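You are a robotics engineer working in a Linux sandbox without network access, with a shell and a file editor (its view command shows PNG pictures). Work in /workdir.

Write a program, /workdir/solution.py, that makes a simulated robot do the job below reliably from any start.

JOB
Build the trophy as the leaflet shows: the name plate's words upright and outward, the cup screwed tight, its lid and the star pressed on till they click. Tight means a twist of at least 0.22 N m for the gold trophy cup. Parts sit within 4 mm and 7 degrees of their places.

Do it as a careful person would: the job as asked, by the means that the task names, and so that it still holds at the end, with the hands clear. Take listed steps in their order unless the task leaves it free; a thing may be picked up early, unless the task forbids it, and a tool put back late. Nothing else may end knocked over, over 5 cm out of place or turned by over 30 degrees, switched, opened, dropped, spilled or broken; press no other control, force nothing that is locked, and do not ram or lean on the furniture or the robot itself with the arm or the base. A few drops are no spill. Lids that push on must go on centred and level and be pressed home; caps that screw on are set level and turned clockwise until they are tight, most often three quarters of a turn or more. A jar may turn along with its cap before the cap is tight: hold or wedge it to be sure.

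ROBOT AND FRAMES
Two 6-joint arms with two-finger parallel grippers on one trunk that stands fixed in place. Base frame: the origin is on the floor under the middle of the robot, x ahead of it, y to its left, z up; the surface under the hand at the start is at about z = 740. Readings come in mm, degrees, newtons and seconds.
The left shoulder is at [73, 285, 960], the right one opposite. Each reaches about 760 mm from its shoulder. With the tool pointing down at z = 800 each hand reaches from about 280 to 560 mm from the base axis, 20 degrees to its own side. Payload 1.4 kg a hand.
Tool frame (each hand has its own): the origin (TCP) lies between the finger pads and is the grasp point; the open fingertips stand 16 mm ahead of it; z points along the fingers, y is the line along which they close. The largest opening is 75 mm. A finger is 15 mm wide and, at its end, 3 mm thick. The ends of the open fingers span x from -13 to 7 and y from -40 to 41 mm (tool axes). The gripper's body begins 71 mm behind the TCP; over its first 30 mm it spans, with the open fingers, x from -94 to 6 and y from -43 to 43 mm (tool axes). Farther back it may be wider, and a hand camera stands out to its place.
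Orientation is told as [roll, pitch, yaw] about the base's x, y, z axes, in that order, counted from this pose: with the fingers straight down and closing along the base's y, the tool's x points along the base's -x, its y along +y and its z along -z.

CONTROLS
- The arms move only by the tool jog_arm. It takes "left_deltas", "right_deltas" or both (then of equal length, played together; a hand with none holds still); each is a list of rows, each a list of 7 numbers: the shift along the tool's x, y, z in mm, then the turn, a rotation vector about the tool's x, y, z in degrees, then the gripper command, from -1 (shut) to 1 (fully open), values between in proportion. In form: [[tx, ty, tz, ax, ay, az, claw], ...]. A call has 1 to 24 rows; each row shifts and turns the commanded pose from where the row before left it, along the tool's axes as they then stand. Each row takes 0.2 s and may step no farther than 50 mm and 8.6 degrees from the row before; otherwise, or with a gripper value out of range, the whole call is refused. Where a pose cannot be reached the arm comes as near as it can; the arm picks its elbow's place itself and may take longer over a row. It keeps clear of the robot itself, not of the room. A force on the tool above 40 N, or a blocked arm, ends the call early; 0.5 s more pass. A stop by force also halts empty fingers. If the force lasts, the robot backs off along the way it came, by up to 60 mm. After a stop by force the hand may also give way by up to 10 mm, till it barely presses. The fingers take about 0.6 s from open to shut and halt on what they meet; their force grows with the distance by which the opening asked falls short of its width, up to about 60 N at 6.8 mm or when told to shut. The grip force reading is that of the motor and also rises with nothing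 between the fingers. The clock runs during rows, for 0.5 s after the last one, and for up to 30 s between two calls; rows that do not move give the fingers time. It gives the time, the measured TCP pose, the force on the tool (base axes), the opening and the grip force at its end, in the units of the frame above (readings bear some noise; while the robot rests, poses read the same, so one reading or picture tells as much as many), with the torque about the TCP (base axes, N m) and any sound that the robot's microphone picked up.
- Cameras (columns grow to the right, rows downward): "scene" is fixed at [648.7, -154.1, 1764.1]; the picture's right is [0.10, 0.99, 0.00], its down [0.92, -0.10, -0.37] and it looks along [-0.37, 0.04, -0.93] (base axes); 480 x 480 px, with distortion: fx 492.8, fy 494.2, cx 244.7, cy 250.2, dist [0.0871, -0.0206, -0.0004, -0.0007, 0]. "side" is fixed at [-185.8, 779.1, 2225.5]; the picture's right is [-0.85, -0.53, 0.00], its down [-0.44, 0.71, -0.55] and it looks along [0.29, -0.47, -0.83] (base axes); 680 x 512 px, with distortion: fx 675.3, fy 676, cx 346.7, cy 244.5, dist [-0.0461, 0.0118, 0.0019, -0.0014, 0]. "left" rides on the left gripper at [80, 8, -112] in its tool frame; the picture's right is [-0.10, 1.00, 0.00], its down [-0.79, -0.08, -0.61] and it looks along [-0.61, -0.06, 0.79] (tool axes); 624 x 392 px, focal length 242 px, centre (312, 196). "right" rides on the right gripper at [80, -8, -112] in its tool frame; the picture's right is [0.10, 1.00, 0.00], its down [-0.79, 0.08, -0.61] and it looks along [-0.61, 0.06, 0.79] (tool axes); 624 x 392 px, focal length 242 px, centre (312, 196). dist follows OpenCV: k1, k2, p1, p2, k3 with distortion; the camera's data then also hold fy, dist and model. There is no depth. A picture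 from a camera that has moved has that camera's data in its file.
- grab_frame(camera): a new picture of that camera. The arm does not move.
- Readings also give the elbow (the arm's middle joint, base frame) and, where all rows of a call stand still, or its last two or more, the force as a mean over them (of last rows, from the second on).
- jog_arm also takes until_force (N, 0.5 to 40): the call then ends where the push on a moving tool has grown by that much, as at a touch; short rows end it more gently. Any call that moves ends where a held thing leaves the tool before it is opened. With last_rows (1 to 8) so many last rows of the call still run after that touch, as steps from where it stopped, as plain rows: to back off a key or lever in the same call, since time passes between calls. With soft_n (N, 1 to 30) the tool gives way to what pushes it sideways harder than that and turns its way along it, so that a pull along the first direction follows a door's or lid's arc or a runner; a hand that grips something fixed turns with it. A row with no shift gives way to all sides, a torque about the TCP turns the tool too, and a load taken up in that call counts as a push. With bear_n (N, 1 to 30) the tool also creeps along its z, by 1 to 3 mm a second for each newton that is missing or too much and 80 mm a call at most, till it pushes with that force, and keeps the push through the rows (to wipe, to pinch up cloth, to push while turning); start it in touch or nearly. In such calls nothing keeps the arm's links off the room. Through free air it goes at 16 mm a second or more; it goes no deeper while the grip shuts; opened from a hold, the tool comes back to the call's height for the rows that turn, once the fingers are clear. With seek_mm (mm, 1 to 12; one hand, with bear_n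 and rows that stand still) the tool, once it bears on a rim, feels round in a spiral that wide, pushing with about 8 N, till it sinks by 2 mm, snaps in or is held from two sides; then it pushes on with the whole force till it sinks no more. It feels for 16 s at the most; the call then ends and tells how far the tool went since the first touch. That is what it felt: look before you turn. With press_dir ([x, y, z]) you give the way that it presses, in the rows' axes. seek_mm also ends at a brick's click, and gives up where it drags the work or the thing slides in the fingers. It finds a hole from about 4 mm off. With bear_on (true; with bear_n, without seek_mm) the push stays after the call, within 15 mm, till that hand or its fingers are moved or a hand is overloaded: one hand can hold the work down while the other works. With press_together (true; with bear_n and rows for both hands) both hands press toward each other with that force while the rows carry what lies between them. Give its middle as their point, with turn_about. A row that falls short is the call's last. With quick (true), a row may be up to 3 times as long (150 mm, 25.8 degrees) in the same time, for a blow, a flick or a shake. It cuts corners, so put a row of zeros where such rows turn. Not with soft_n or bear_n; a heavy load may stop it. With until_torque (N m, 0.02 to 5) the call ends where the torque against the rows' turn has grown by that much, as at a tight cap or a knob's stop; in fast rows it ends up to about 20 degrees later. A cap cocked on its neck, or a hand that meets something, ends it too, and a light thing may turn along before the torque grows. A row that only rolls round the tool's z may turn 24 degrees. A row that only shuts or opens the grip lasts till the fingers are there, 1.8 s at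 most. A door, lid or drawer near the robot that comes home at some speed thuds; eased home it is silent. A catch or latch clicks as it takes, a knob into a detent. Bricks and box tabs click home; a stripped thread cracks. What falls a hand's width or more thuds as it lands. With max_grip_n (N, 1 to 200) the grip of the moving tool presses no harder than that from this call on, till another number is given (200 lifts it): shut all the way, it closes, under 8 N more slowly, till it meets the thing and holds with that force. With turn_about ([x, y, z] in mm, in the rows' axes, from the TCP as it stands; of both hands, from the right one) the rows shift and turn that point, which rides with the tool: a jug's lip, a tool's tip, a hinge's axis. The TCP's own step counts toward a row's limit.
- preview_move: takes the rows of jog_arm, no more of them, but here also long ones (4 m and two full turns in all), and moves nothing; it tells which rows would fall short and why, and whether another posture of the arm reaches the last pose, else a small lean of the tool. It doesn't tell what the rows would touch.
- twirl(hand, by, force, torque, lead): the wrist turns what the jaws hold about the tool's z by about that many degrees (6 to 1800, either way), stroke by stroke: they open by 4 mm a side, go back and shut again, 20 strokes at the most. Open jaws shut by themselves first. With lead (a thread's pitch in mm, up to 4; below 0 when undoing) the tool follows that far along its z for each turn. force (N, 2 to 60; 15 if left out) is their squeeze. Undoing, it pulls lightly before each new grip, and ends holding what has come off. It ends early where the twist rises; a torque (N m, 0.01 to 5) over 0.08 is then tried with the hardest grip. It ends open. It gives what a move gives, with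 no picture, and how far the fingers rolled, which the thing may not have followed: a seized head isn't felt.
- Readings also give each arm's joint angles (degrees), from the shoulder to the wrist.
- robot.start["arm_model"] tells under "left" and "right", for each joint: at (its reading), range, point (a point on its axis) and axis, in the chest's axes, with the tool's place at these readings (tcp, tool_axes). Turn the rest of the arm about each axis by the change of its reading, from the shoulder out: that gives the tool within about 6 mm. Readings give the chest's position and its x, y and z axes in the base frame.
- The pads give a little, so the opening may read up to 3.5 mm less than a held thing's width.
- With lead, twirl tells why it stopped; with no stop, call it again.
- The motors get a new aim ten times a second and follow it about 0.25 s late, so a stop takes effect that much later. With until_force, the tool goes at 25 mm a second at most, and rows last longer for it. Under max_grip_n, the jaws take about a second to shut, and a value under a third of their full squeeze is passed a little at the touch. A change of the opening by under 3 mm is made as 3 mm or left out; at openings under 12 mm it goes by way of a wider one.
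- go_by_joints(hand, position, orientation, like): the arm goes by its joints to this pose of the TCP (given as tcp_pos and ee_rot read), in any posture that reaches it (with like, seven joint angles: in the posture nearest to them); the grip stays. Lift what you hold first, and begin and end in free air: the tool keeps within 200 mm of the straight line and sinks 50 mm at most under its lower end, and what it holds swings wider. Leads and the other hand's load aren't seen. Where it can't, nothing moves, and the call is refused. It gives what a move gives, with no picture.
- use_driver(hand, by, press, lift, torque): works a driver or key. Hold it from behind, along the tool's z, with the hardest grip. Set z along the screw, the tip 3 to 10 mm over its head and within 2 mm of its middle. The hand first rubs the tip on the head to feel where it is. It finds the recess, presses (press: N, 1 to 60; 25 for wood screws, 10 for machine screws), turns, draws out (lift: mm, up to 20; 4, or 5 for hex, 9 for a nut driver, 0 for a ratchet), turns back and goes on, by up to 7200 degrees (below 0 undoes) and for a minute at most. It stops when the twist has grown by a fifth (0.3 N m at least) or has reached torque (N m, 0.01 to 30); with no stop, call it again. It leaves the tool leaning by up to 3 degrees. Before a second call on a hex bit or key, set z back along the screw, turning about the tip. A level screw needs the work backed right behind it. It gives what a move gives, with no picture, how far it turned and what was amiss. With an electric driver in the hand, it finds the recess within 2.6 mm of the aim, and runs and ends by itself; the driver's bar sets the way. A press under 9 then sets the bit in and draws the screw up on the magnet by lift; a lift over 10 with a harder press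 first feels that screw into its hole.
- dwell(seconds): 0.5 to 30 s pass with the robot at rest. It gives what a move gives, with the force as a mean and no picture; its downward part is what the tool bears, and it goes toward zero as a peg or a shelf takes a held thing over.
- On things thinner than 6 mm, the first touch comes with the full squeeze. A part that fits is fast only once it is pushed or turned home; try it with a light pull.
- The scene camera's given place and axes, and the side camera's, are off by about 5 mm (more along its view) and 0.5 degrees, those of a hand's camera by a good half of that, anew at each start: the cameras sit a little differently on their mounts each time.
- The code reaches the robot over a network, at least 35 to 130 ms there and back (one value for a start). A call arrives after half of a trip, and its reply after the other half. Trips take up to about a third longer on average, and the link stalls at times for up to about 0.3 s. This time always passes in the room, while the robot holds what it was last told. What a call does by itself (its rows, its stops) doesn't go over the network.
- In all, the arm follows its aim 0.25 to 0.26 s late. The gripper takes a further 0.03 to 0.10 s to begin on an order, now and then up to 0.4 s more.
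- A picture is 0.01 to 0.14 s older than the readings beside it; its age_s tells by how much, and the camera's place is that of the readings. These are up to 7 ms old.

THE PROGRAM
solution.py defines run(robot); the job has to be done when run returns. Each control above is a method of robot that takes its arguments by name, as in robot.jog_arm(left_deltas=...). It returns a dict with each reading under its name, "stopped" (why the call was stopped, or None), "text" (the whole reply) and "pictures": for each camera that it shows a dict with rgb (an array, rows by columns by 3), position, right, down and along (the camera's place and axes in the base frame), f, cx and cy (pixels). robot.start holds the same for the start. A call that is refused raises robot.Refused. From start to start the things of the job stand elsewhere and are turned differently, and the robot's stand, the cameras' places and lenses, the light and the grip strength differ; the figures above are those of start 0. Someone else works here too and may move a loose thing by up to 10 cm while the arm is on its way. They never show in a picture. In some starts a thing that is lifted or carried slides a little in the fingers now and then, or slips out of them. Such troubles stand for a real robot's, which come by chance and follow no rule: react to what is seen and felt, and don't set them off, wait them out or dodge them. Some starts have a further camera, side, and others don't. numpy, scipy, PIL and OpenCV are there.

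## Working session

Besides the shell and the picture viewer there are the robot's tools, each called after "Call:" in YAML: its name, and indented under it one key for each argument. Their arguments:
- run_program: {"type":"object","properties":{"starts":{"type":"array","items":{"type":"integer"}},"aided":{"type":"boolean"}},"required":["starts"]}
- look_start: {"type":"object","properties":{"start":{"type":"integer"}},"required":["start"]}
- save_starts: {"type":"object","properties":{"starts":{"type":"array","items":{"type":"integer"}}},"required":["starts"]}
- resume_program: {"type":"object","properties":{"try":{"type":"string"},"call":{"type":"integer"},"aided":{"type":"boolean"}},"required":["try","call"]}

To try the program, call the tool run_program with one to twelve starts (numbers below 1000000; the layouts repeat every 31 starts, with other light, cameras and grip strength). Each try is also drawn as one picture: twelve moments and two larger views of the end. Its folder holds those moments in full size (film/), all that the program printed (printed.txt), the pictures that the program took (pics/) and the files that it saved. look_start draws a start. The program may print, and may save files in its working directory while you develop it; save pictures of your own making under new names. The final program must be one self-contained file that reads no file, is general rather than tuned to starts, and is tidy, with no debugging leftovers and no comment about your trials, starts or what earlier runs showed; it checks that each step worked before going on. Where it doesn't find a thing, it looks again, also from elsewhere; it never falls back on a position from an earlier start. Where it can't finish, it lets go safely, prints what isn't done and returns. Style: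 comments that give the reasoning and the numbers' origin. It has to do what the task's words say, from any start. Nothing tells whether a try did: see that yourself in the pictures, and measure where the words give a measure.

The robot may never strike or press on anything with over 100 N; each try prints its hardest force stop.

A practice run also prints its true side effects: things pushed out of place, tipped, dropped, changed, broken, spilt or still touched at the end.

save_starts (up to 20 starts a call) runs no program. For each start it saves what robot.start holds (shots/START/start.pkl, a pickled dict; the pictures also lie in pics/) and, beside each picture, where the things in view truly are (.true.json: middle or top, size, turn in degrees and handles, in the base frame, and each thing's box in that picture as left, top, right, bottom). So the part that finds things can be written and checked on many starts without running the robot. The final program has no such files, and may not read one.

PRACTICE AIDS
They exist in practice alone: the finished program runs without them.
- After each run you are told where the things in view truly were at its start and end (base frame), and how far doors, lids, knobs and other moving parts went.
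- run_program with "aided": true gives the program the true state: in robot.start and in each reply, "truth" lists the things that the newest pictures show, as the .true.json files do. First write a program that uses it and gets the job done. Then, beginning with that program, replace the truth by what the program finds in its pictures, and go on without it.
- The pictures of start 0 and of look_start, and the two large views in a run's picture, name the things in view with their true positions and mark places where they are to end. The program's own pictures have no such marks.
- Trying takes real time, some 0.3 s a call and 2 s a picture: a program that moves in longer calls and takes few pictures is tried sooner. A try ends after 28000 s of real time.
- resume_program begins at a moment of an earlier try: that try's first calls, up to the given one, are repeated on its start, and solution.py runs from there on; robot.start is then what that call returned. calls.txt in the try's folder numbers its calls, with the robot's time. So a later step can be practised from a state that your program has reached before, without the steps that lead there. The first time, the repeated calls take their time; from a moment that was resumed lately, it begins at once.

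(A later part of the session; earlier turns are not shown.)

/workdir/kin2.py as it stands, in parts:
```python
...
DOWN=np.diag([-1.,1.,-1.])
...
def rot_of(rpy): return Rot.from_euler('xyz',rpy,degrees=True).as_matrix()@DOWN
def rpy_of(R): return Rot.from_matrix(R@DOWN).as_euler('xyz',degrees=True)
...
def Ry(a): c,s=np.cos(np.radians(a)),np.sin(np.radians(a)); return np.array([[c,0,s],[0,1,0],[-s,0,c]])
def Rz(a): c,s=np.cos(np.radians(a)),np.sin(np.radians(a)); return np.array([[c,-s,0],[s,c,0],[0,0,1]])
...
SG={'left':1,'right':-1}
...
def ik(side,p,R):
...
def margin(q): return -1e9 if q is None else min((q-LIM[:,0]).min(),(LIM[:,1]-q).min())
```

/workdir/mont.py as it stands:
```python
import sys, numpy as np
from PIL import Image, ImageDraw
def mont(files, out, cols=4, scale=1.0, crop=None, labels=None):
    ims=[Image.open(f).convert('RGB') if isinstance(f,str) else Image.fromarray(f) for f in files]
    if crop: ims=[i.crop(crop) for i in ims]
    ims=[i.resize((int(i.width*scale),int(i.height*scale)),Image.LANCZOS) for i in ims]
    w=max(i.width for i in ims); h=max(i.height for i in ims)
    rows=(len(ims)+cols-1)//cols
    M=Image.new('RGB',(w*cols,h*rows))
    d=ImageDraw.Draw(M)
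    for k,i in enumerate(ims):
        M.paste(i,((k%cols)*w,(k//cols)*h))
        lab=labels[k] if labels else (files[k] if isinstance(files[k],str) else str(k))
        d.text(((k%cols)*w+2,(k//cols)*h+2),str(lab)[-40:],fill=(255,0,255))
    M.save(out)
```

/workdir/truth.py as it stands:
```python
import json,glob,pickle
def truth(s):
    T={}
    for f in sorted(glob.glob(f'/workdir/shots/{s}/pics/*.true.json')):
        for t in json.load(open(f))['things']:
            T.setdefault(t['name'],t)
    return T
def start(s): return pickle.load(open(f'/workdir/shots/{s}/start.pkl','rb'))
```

View /workdir/tmp/a.png

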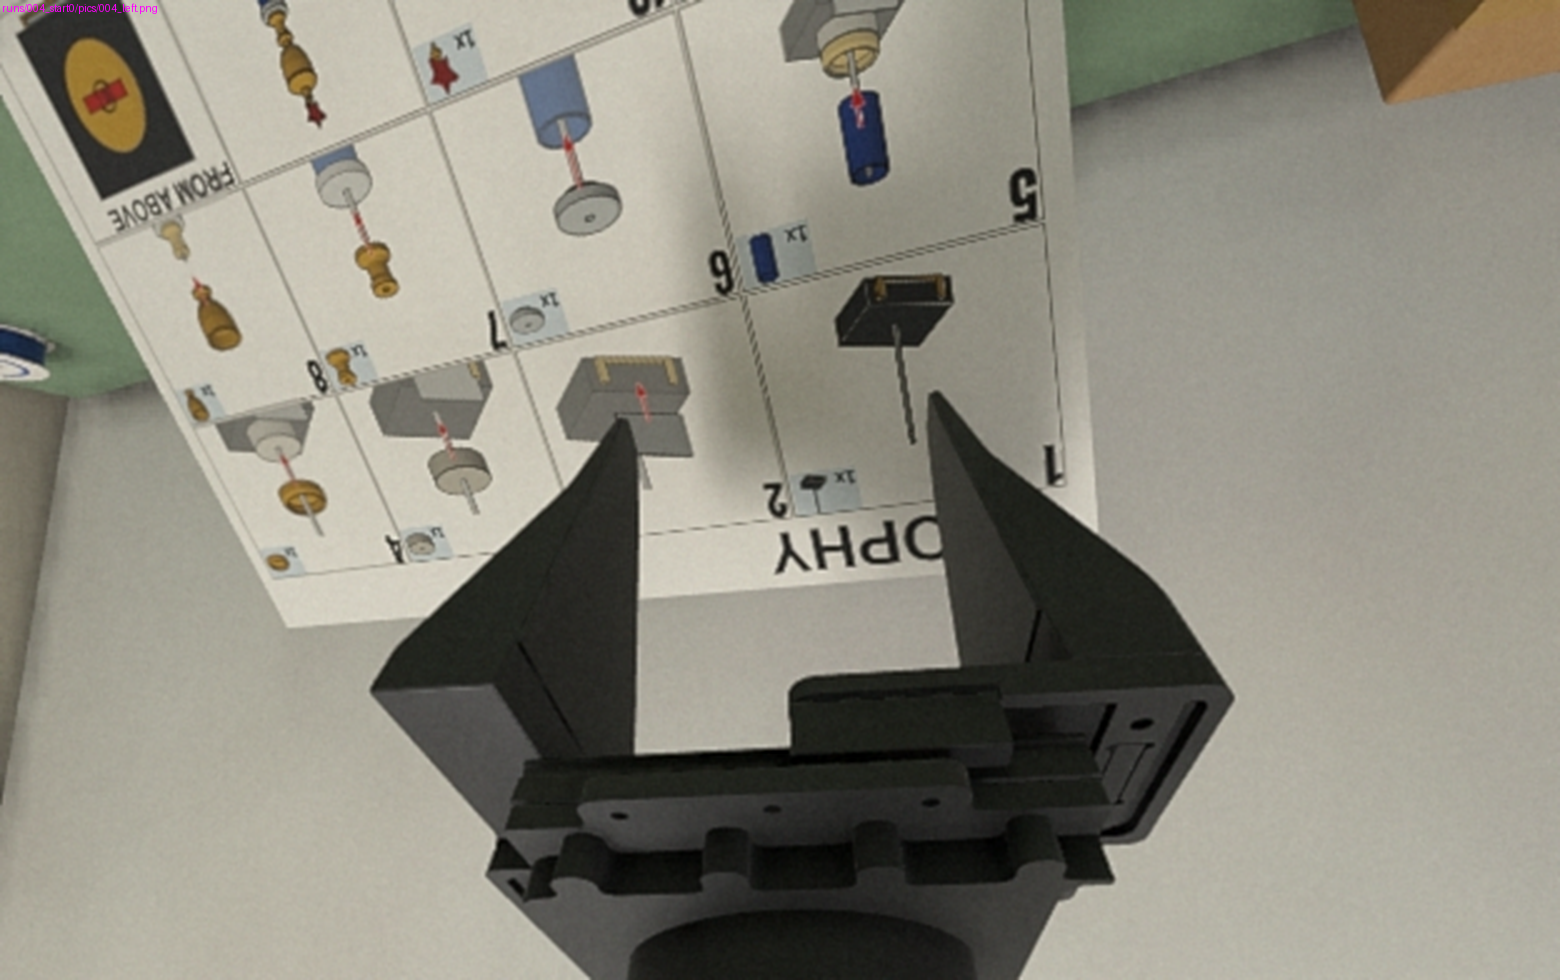

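View /workdir/tmp/b.png

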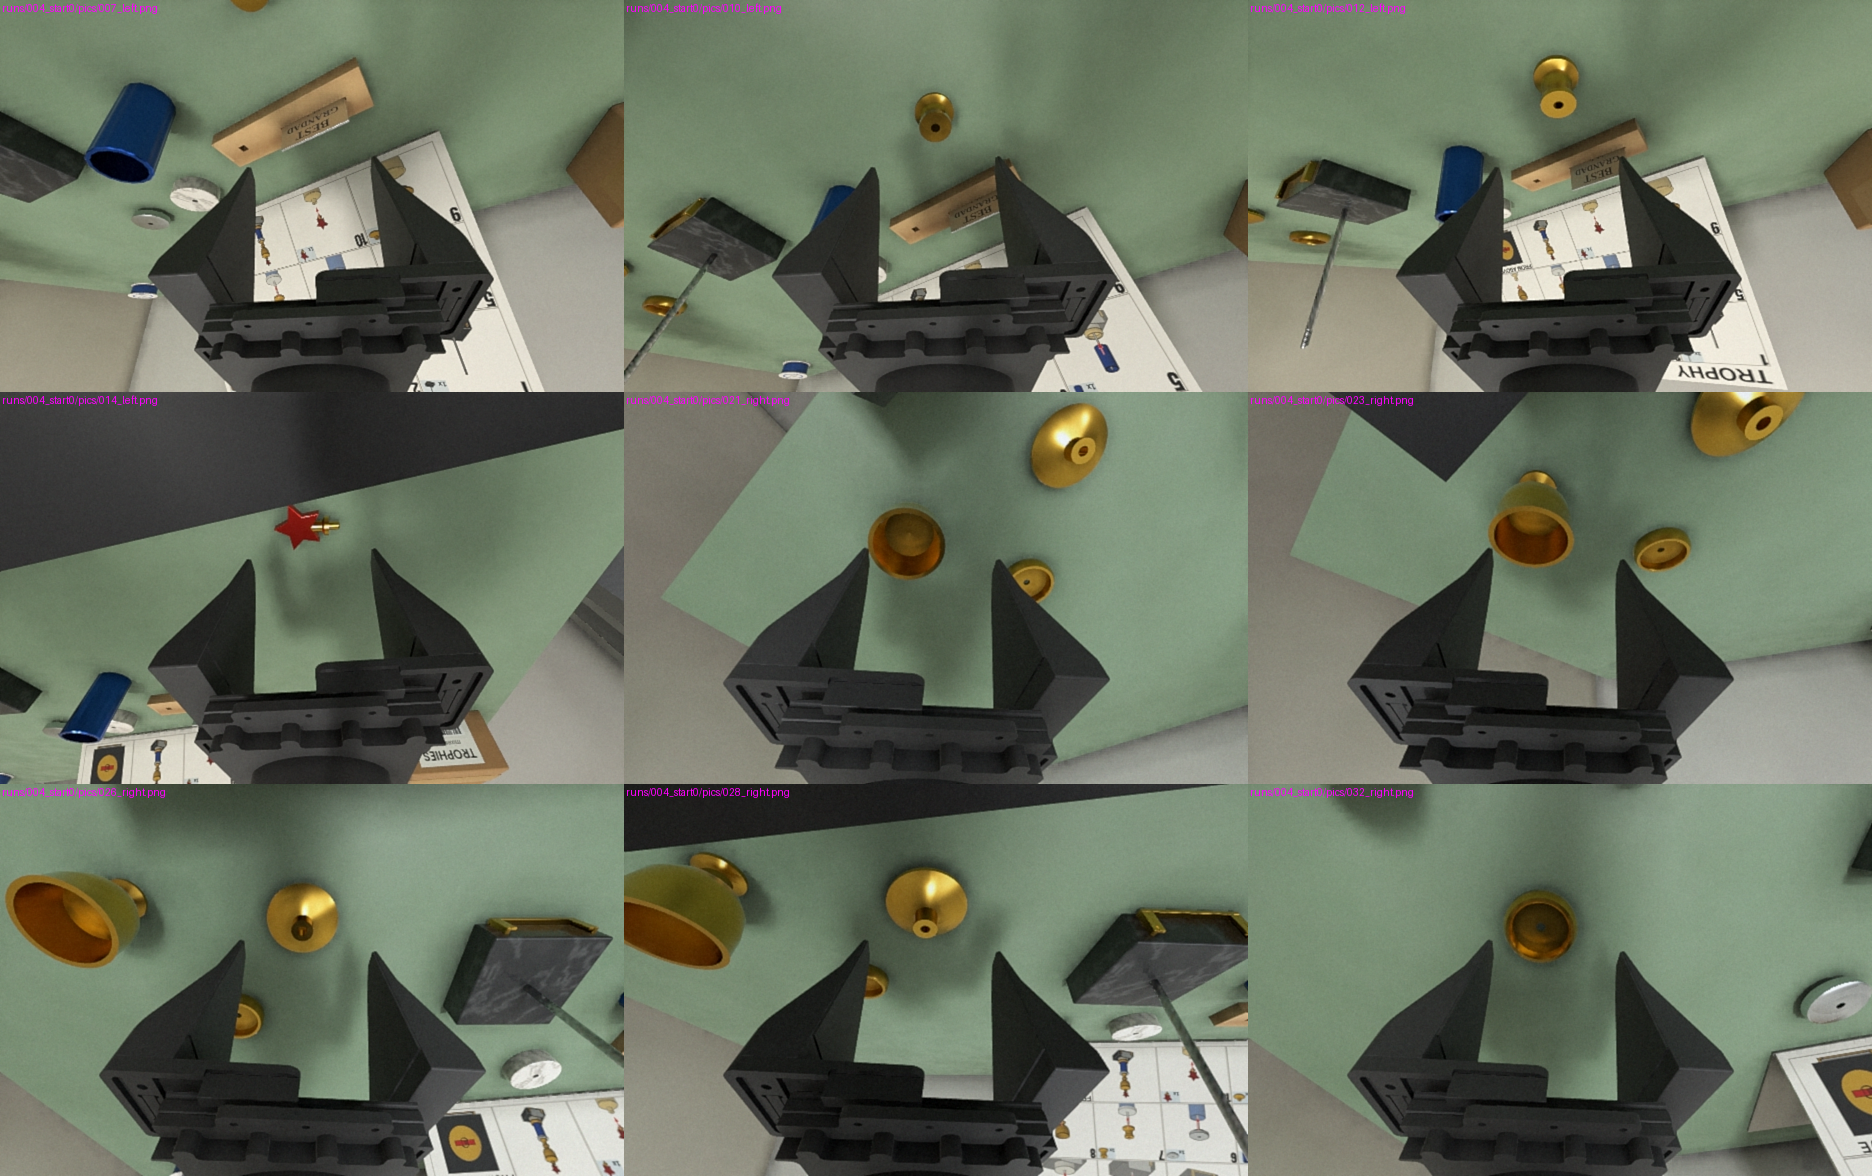

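```bash
cd /workdir; cat >> mont.py <<'E'
def crops(items,out,cols=3,size=120,scale=5,rot=True):
    ims=[]
    for f,x,y in items:
        im=Image.open(f).convert('RGB') if isinstance(f,str) else Image.fromarray(f)
        im=im.crop((x-size//2,y-size//2,x+size//2,y+size//2)).resize((size*scale,size*scale),Image.BICUBIC)
        ims.append(np.array(im.rotate(180) if rot else im))
    mont(ims,out,cols)
E
python3 -c "
from mont import *
d='runs/004_start0/pics/'
crops([(d+'014_left.png',308,135),(d+'012_left.png',308,88),(d+'023_right.png',284,127),(d+'028_right.png',303,118),(d+'028_right.png',540,150),(d+'007_left.png',310,120)],'tmp/a.png')
"
```

```text
(no output)
```

View /workdir/tmp/a.png

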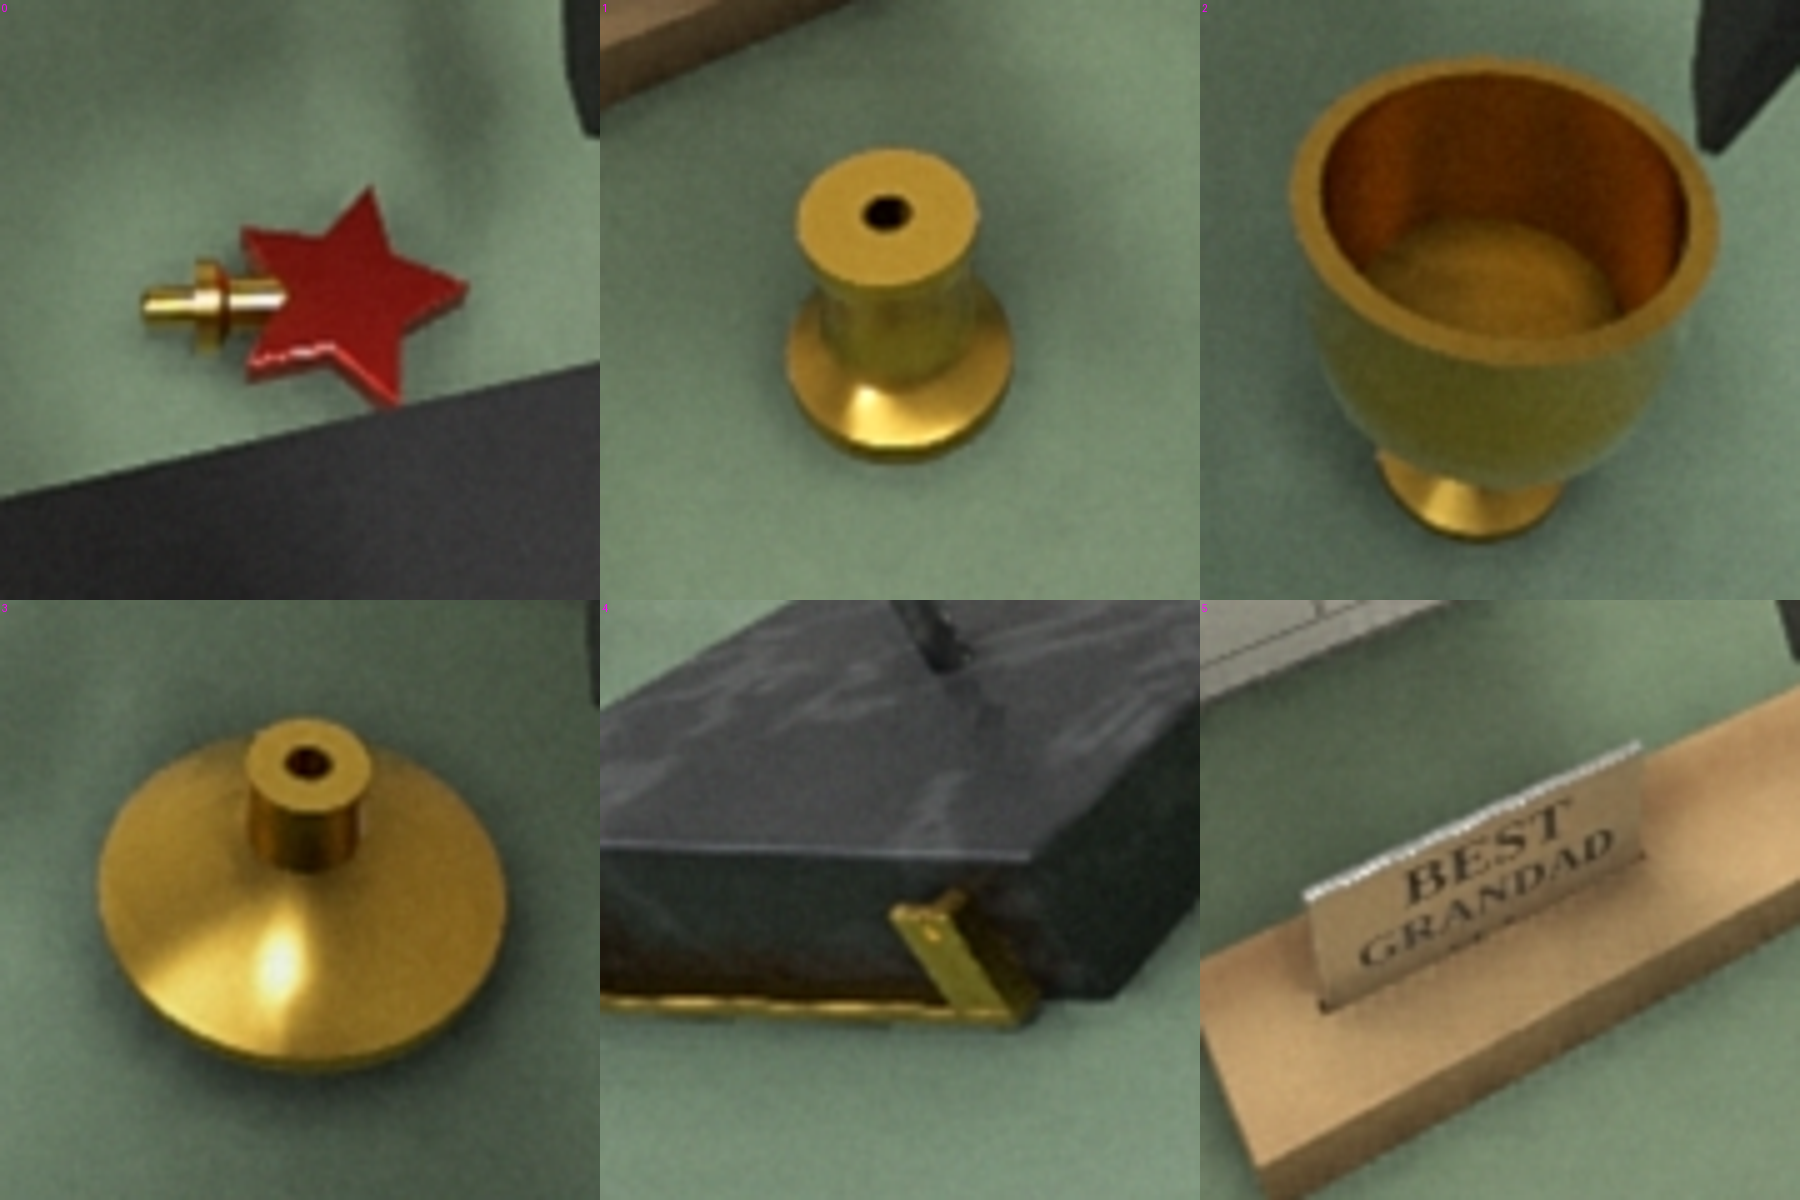

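```bash
cd /workdir; cat > ex2.py <<'E'
import os, pickle, time
np.set_printoptions(precision=1,suppress=True,linewidth=150)
LOG=[]
def pose(r,h): return np.array(r[h+'_tcp_pos']),rot_of(r[h+'_ee_rot'])
def tool(side,p,tilt,roll=0):
    az=np.degrees(np.arctan2(p[1]-300*SG[side],p[0]-60))
    return Rz(az)@Ry(-tilt)@Rz(roll)@DOWN
def go(robot,h,p,R,tag,pic=True):
    p=np.array(p,float); q=ik(h,p,R)
    if margin(q)<1: print('  skip'); return
    try:
        r=robot.go_by_joints(hand=h,position=list(map(float,p)),orientation=list(map(float,rpy_of(R))))
    except robot.Refused as e:
        print('refused',e); return
    if pic:
        g=robot.grab_frame(camera=h); LOG.append(dict(tag=tag,hand=h,r=r,g=g,cmd=(p,R)))
    return r
def run(robot):
    rng=np.random.default_rng(1)
    T={t['name']:t for t in robot.start['truth']}
    C=np.array([t['centre'] for n,t in T.items() if n!='leaflet'],float)
    for h,o in [('left','right'),('right','left')]:
        s=SG[o]; go(robot,o,[200,560*s,980],tool(o,[200,560*s],10),'park',False)
        n=0
        while n<22:
            p=np.array([rng.uniform(220,520),SG[h]*rng.uniform(-150,350),rng.uniform(965,1030)])
            R=Rz(rng.uniform(-180,180))@Ry(rng.uniform(-45,35))@DOWN
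            q=ik(h,p,R)
            if margin(q)<4 or q[2]<35: continue
            cam=p+R@[80,0,-112]; ax=R@[-.61,0,.79]; up=R@[.79,0,.61]
            d=C-cam; z=d@ax; u=d@R[:,1]/z; v=d@up/z
            if ((z>0)&(abs(u)<1.2)&(v>.15)&(v<.75)).sum()<5: continue
            if go(robot,h,p,R,'cal') is not None: n+=1
    pickle.dump(dict(start=robot.start,log=LOG),open('log.pkl','wb'))
E
cat kin2.py ex2.py > solution.py
```

```text
(no output)
```

Call:
run_program:
  starts: [0,4,11]
  aided: true

```text
start 0: the program ran to its end; ended at 62 s after 90 calls; force stops 0; side effects: none; picture: runs/005_start0/film.png
truly, at the start (base frame, mm): trophy base middle [336.0, -165.0, 824.0], turned -98.0 degrees; silver name plate middle [467.0, 98.0, 763.0], turned -94.0 degrees; white marble drum middle [492.0, -93.0, 749.0], turned -76.0 degrees; gold column dish middle [357.0, -427.0, 746.0], turned -138.0 degrees; blue column middle [388.0, -14.0, 775.0], turned -54.0 degrees; silver column top middle [494.0, -198.0, 748.0], turned 39.0 degrees; gold cup stem middle [370.0, 119.0, 754.0], turned 31.0 degrees; gold trophy cup middle [231.0, -478.0, 769.0], turned -164.0 degrees; gold cup lid middle [263.0, -345.0, 755.0], turned -144.0 degrees; red star middle [226.0, 285.0, 746.0], turned -9.0 degrees; parts stand middle [466.0, 73.0, 747.0], turned -94.0 degrees; leaflet middle [663.0, -20.0, 873.0], turned -90.0 degrees
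truly, at the end (base frame, mm): trophy base middle [336.0, -165.0, 824.0], turned -98.0 degrees; silver name plate middle [467.0, 98.0, 763.0], turned -94.0 degrees; white marble drum middle [492.0, -93.0, 749.0], turned -76.0 degrees; gold column dish middle [357.0, -427.0, 746.0], turned -138.0 degrees; blue column middle [388.0, -14.0, 775.0], turned -54.0 degrees; silver column top middle [494.0, -198.0, 748.0], turned 39.0 degrees; gold cup stem middle [370.0, 119.0, 754.0], turned 31.0 degrees; gold trophy cup middle [231.0, -478.0, 769.0], turned -164.0 degrees; gold cup lid middle [263.0, -345.0, 755.0], turned -144.0 degrees; red star middle [226.0, 285.0, 746.0], turned -9.0 degrees

start 4: the program ran to its end; ended at 66 s after 90 calls; force stops 0; side effects: none; picture: runs/005_start4/film.png
truly, at the start (base frame, mm): trophy base middle [280.0, -112.0, 824.0], turned -68.0 degrees; silver name plate middle [452.0, 154.0, 763.0], turned -88.0 degrees; white marble drum middle [384.0, 172.0, 749.0], turned 93.0 degrees; gold column dish middle [462.0, -328.0, 746.0], turned -117.0 degrees; blue column middle [265.0, 433.0, 775.0], turned 2.0 degrees; silver column top middle [451.0, -88.0, 748.0], turned 149.0 degrees; gold cup stem middle [216.0, 178.0, 754.0], turned -50.0 degrees; gold trophy cup middle [401.0, -167.0, 769.0], turned -88.0 degrees; gold cup lid middle [330.0, 5.0, 755.0], turned 27.0 degrees; red star middle [468.0, 3.0, 746.0], turned 60.0 degrees; parts stand middle [454.0, 129.0, 747.0], turned -88.0 degrees; leaflet middle [646.0, -21.0, 873.0], turned -88.0 degrees
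truly, at the end (base frame, mm): trophy base middle [280.0, -112.0, 824.0], turned -68.0 degrees; silver name plate middle [452.0, 154.0, 763.0], turned -88.0 degrees; white marble drum middle [384.0, 172.0, 749.0], turned 93.0 degrees; gold column dish middle [462.0, -328.0, 746.0], turned -117.0 degrees; blue column middle [265.0, 433.0, 775.0], turned 2.0 degrees; silver column top middle [451.0, -88.0, 748.0], turned 149.0 degrees; gold cup stem middle [216.0, 178.0, 754.0], turned -50.0 degrees; gold trophy cup middle [401.0, -167.0, 769.0], turned -88.0 degrees; gold cup lid middle [330.0, 5.0, 755.0], turned 27.0 degrees; red star middle [468.0, 3.0, 746.0], turned 60.0 degrees; leaflet middle [646.0, -21.0, 873.0], turned -88.0 degrees; parts stand middle [454.0, 129.0, 747.0], turned -88.0 degrees

start 11: the program ran to its end; ended at 71 s after 90 calls; force stops 1, the hardest at 61 N; side effects: none; picture: runs/005_start11/film.png
truly, at the start (base frame, mm): trophy base middle [351.0, -21.0, 824.0], turned -94.0 degrees; silver name plate middle [463.0, 231.0, 763.0], turned -79.0 degrees; white marble drum middle [339.0, 208.0, 749.0], turned 169.0 degrees; gold column dish middle [345.0, 124.0, 746.0], turned -174.0 degrees; blue column middle [555.0, 380.0, 775.0], turned -74.0 degrees; silver column top middle [448.0, -308.0, 748.0], turned -82.0 degrees; gold cup stem middle [412.0, 78.0, 754.0], turned 63.0 degrees; gold trophy cup middle [552.0, -168.0, 769.0], turned -141.0 degrees; gold cup lid middle [488.0, 68.0, 755.0], turned 138.0 degrees; red star middle [221.0, 28.0, 746.0], turned 63.0 degrees; parts stand middle [469.0, 206.0, 747.0], turned -79.0 degrees
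truly, at the end (base frame, mm): trophy base middle [351.0, -21.0, 824.0], turned -94.0 degrees; silver name plate middle [463.0, 231.0, 763.0], turned -79.0 degrees; white marble drum middle [339.0, 208.0, 749.0], turned 169.0 degrees; gold column dish middle [345.0, 124.0, 746.0], turned -174.0 degrees; blue column middle [555.0, 380.0, 775.0], turned -74.0 degrees; silver column top middle [448.0, -308.0, 748.0], turned -82.0 degrees; gold cup stem middle [412.0, 78.0, 754.0], turned 63.0 degrees; gold trophy cup middle [552.0, -168.0, 769.0], turned -141.0 degrees; gold cup lid middle [488.0, 68.0, 755.0], turned 138.0 degrees; red star middle [221.0, 28.0, 746.0], turned 63.0 degrees
```

```bash
df -h /workdir
```

```text
Filesystem      Size  Used Avail Use% Mounted on
/dev/vda        252G  1.7G   80G   3% /
```

```bash
cd /workdir; cat > cal1.py <<'E'
import pickle,sys,numpy as np
from kin2 import *
from scipy.optimize import least_squares
np.set_printoptions(precision=2,suppress=True,linewidth=170)
PROF={'white marble drum':[(28,0),(28,18)],'gold column dish':[(24,0),(27,4),(27,12)],'blue column':[(20,0),(20,70)],
'silver column top':[(16,0),(24,6),(24,12),(15,16)],'gold cup stem':[(16,0),(16,2),(11,28)],'gold trophy cup':[(13,0),(13,2),(20,25),(25,40),(27.5,55),(27.5,58)],
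'gold cup lid':[(24,0),(28,6),(28,8),(7,30)]}
th=np.radians(np.arange(0,360,6))
def pts(t):
    c=t['centre']
    return np.vstack([np.c_[c[0]+r*np.cos(th),c[1]+r*np.sin(th),740+z+0*th] for r,z in PROF[t['name']]])
def cam(p): return np.array(p['position']),Rot.from_matrix(np.c_[p['right'],p['down'],p['along']]).as_matrix()
def proj(P,c,R):
    X=(P-c)@R; return X[:,:2]/X[:,2:]*241.9+[312,196]
def solve(e):
    p=e['g']['pictures'][e['hand']]; c,R=cam(p)
    obs=[(pts(t),np.array(t['box'],float)) for t in e['g']['truth'] if t['name'] in PROF and 'box' in t]
    def res(x):
        RR=Rot.from_rotvec(np.radians(x[3:])).as_matrix()@R; o=[]
        for P,b in obs:
            u=proj(P,c+x[:3],RR); bb=np.r_[u.min(0),u.max(0)]
            r=bb-b; r[(b<=0)|(b>=[623,391,623,391])]=0; o.append(r)
        return np.concatenate(o+[x[:3]/30])
    if len(obs)<3: return None
    s=least_squares(res,np.zeros(6),loss='soft_l1',f_scale=1); s=least_squares(res,s.x,loss='cauchy',f_scale=.7)
    return s.x,np.median(abs(s.fun)),len(obs),c,R
if __name__=='__main__':
  for run in sys.argv[1:]:
    L=pickle.load(open(run+'/log.pkl','rb'))['log']
    for e in L:
        h=e['hand']; r=solve(e)
        if e['r']['stopped']: print('STOP',e['r']['stopped'],e['cmd'][0])
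        if r is None: continue
        x,m,n,c,R=r
        q=np.array(e['r'][h+'_joint angles'])[J]
        Rt=rot_of(e['r'][h+'_ee_rot']); p=np.array(e['r'][h+'_tcp_pos'])
        dR=Rot.from_rotvec(np.radians(x[3:])).as_matrix()
        print(h[0],q.round(0),'dtcp',(c+x[:3]+dR@(p-c)-p).round(1),'rot',x[3:].round(1),'tool',(Rt.T@x[3:]).round(1),n,round(m,2))
E
python3 cal1.py runs/005_start0 runs/005_start11
```

```text
(no output)
```

```bash
cd /workdir; python3 -c "
import pickle
L=pickle.load(open('runs/005_start11/log.pkl','rb'))['log']
print(len(L)); e=L[0]; print(e['g']['truth']); print([(e['r']['stopped'],e['cmd'][0]) for e in L if e['r']['stopped']]); print(e['r'].keys())
"; ls runs/005_start11/pics | head -20
```

```text
44
[{'name': 'trophy base', 'centre': [351.0, -21.0, 824.0], 'size': [90.0, 95.0, 169.0], 'yaw': -94.0, 'tilt': 0, 'foot_top_z': [740.0, 909.0]}, {'name': 'silver name plate', 'centre': [463.0, 231.0, 763.0], 'size': [62.0, 2.0, 38.0], 'yaw': -79.0, 'tilt': 2, 'foot_top_z': [744.0, 782.0]}, {'name': 'white marble drum', 'centre': [339.0, 208.0, 749.0], 'size': [56.0, 56.0, 18.0], 'yaw': 169.0, 'tilt': 0, 'foot_top_z': [740.0, 758.0]}, {'name': 'gold column dish', 'centre': [345.0, 124.0, 746.0], 'size': [54.0, 54.0, 12.0], 'yaw': -174.0, 'tilt': 0, 'foot_top_z': [740.0, 752.0]}, {'name': 'blue column', 'centre': [555.0, 380.0, 775.0], 'size': [40.0, 40.0, 70.0], 'yaw': -74.0, 'tilt': 0, 'foot_top_z': [740.0, 810.0]}, {'name': 'silver column top', 'centre': [448.0, -308.0, 748.0], 'size': [48.0, 48.0, 16.0], 'yaw': -82.0, 'tilt': 0, 'foot_top_z': [740.0, 756.0]}, {'name': 'gold cup stem', 'centre': [412.0, 78.0, 754.0], 'size': [32.0, 32.0, 28.0], 'yaw': 63.0, 'tilt': 0, 'foot_top_z': [740.0, 768.0]}, {'name': 'gold trophy cup', 'centre': [552.0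, -168.0, 769.0], 'size': [55.0, 55.0, 58.0], 'yaw': -141.0, 'tilt': 0, 'foot_top_z': [740.0, 798.0]}, {'name': 'gold cup lid', 'centre': [488.0, 68.0, 755.0], 'size': [56.0, 56.0, 30.0], 'yaw': 138.0, 'tilt': 0, 'foot_top_z': [740.0, 770.0]}, {'name': 'red star', 'centre': [221.0, 28.0, 746.0], 'size': [36.0, 14.0, 49.0], 'yaw': 63.0, 'tilt': 95, 'foot_top_z': [736.0, 756.0]}, {'name': 'parts stand', 'centre': [469.0, 206.0, 747.0], 'size': [150.0, 40.0, 14.0], 'yaw': -79.0, 'tilt': 0, 'foot_top_z': [740.0, 754.0]}]
[]
dict_keys(['stopped', 'text', 'clock', 'left_tcp_pos', 'left_ee_rot', 'left_contact_force', 'left_torque', 'left_opening', 'left_gripper_force', 'left_joint angles', 'left_elbow', 'right_tcp_pos', 'right_ee_rot', 'right_contact_force', 'right_torque', 'right_opening', 'right_gripper_force', 'right_joint angles', 'right_elbow', 'chest position', 'chest axes', 'stops so far', 'truth', 'pictures'])
000_left.json
000_left.png
000_right.json
000_right.png
000_scene.json
000_scene.png
000_side.json
000_side.png
003_left.json
003_left.png
005_left.json
005_left.png
008_left.json
008_left.png
010_left.json
010_left.png
012_left.json
012_left.png
014_left.json
014_left.png
```

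```bash
cd /workdir; grep -n -i "stop" runs/005_start11/calls.txt | head; cat > seg0.py <<'E'
import numpy as np, cv2
from truth import *
from mont import *
def chroma(rgb):
    f=cv2.GaussianBlur(rgb.astype(np.float32),(0,0),0.7)+8
    L=np.log(f); return L[...,1]-L[...,0],L[...,1]-L[...,2],f.mean(2)
if __name__=='__main__':
  ims=[]
  for s in range(31):
    S=start(s); o=[]
    for c in ['scene','left','right']:
        a,b,v=chroma(S['pictures'][c]['rgb']); g=(a+b)/2
        m=(a>0.05)&(b>0.1)&(v>50)
        o.append('%.2f %.2f (%.2f-%.2f %.2f-%.2f) v%d'%(np.median(a[m]),np.median(b[m]),*np.percentile(a[m],[5,95]),*np.percentile(b[m],[5,95]),np.median(v[m])))
    print(s,' | '.join(o))
  for s in [0,1,12,21]:
    rgb=start(s)['pictures']['scene']['rgb']; a,b,v=chroma(rgb)
    ims+=[rgb,np.repeat(np.clip(128+a*400,0,255).astype(np.uint8)[...,None],3,2),np.repeat(np.clip(128+b*250,0,255).astype(np.uint8)[...,None],3,2)]
  mont(ims,'tmp/a.png',3)
E
python3 seg0.py
```

```text
0 0.12 0.16 (0.09-0.13 0.12-0.20) v139 | 0.13 0.21 (0.11-0.14 0.18-0.24) v135 | 0.15 0.17 (0.12-0.16 0.13-0.20) v132
1 0.09 0.29 (0.07-0.10 0.26-0.31) v125 | 0.19 0.28 (0.06-0.20 0.12-0.31) v113 | 0.06 0.34 (0.05-0.07 0.31-0.36) v116
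2 0.06 0.30 (0.05-0.07 0.26-0.33) v116 | 0.07 0.29 (0.06-0.09 0.25-0.32) v157 | 0.05 0.31 (0.05-0.06 0.27-0.33) v129
3 0.12 0.23 (0.10-0.14 0.20-0.25) v111 | 0.13 0.20 (0.10-0.14 0.18-0.22) v124 | 0.14 0.19 (0.11-0.15 0.16-0.21) v124
4 0.08 0.28 (0.06-0.10 0.25-0.30) v108 | 0.06 0.30 (0.05-0.07 0.28-0.32) v113 | 0.05 0.31 (0.05-0.06 0.30-0.33) v116
5 0.17 0.19 (0.13-0.18 0.15-0.23) v137 | 0.14 0.20 (0.12-0.15 0.17-0.24) v132 | 0.12 0.23 (0.10-0.14 0.19-0.25) v139
6 0.08 0.25 (0.05-0.10 0.21-0.28) v117 | 0.11 0.24 (0.09-0.13 0.20-0.27) v137 | 0.13 0.24 (0.10-0.14 0.18-0.26) v140
7 0.15 0.18 (0.12-0.17 0.13-0.20) v116 | 0.09 0.24 (0.08-0.11 0.22-0.26) v124 | 0.12 0.21 (0.09-0.13 0.15-0.23) v109
8 0.12 0.25 (0.09-0.14 0.21-0.28) v121 | 0.10 0.27 (0.08-0.11 0.25-0.30) v143 | 0.13 0.26 (0.11-0.15 0.22-0.28) v122
9 0.15 0.17 (0.13-0.17 0.13-0.20) v128 | 0.16 0.17 (0.13-0.18 0.14-0.20) v121 | 0.16 0.18 (0.13-0.17 0.15-0.20) v132
10 0.11 0.18 (0.09-0.13 0.14-0.20) v134 | 0.15 0.16 (0.13-0.16 0.13-0.19) v136 | 0.14 0.20 (0.12-0.15 0.16-0.22) v152
11 0.13 0.21 (0.10-0.14 0.17-0.24) v115 | 0.13 0.22 (0.11-0.14 0.19-0.24) v125 | 0.11 0.21 (0.09-0.12 0.17-0.24) v119
12 0.09 0.27 (0.07-0.10 0.24-0.29) v126 | 0.07 0.29 (0.06-0.09 0.26-0.31) v116 | 0.09 0.29 (0.07-0.11 0.26-0.32) v123
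13 0.11 0.20 (0.09-0.12 0.18-0.22) v108 | 0.06 0.12 (0.05-0.08 0.11-0.16) v85 | 0.10 0.23 (0.08-0.11 0.21-0.26) v102
14 0.07 0.25 (0.05-0.08 0.20-0.27) v131 | 0.10 0.23 (0.08-0.12 0.20-0.26) v114 | 0.08 0.27 (0.06-0.10 0.23-0.30) v128
15 0.11 0.24 (0.08-0.12 0.21-0.26) v113 | 0.15 0.21 (0.13-0.16 0.18-0.23) v120 | 0.13 0.22 (0.11-0.14 0.19-0.25) v135
16 0.13 0.18 (0.11-0.14 0.15-0.20) v124 | 0.15 0.18 (0.12-0.16 0.14-0.20) v112 | 0.13 0.18 (0.10-0.15 0.16-0.20) v115
17 0.12 0.19 (0.10-0.13 0.16-0.21) v121 | 0.11 0.20 (0.10-0.13 0.16-0.22) v119 | 0.12 0.20 (0.10-0.13 0.16-0.22) v129
18 0.10 0.21 (0.07-0.11 0.16-0.24) v124 | 0.10 0.22 (0.08-0.11 0.19-0.26) v131 | 0.14 0.20 (0.12-0.16 0.15-0.23) v129
19 0.08 0.28 (0.06-0.09 0.25-0.31) v109 | 0.11 0.25 (0.08-0.12 0.22-0.28) v120 | 0.12 0.26 (0.10-0.13 0.23-0.28) v113
20 0.07 0.29 (0.05-0.08 0.26-0.31) v138 | 0.08 0.27 (0.06-0.10 0.23-0.30) v128 | 0.08 0.26 (0.06-0.09 0.23-0.30) v141
21 0.11 0.21 (0.08-0.13 0.17-0.25) v144 | 0.09 0.24 (0.07-0.10 0.21-0.28) v158 | 0.13 0.22 (0.11-0.14 0.18-0.25) v135
22 0.07 0.18 (0.05-0.09 0.15-0.23) v138 | 0.08 0.26 (0.07-0.09 0.23-0.27) v112 | 0.14 0.17 (0.10-0.15 0.12-0.20) v112
23 0.11 0.17 (0.09-0.13 0.13-0.19) v100 | 0.12 0.16 (0.10-0.14 0.13-0.20) v107 | 0.12 0.18 (0.11-0.13 0.14-0.20) v107
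24 0.06 0.28 (0.05-0.06 0.26-0.31) v136 | 0.06 0.24 (0.05-0.07 0.21-0.27) v116 | 0.11 0.23 (0.10-0.13 0.20-0.27) v152
25 0.11 0.23 (0.09-0.13 0.20-0.25) v109 | 0.06 0.27 (0.05-0.07 0.24-0.29) v133 | 0.06 0.27 (0.05-0.06 0.26-0.29) v119
26 0.10 0.23 (0.07-0.11 0.19-0.26) v148 | 0.11 0.22 (0.09-0.12 0.19-0.25) v140 | 0.10 0.25 (0.08-0.11 0.21-0.28) v155
27 0.07 0.24 (0.05-0.09 0.20-0.26) v125 | 0.09 0.24 (0.07-0.11 0.20-0.27) v125 | 0.11 0.23 (0.09-0.13 0.19-0.25) v131
28 0.13 0.20 (0.10-0.15 0.16-0.23) v132 | 0.11 0.24 (0.09-0.12 0.20-0.27) v132 | 0.12 0.25 (0.11-0.14 0.22-0.29) v114
29 0.13 0.18 (0.11-0.15 0.15-0.21) v147 | 0.14 0.18 (0.12-0.16 0.16-0.20) v147 | 0.14 0.19 (0.11-0.16 0.17-0.24) v147
30 0.12 0.19 (0.10-0.13 0.17-0.21) v127 | 0.10 0.20 (0.08-0.12 0.17-0.22) v164 | 0.10 0.22 (0.08-0.12 0.19-0.24) v138
```

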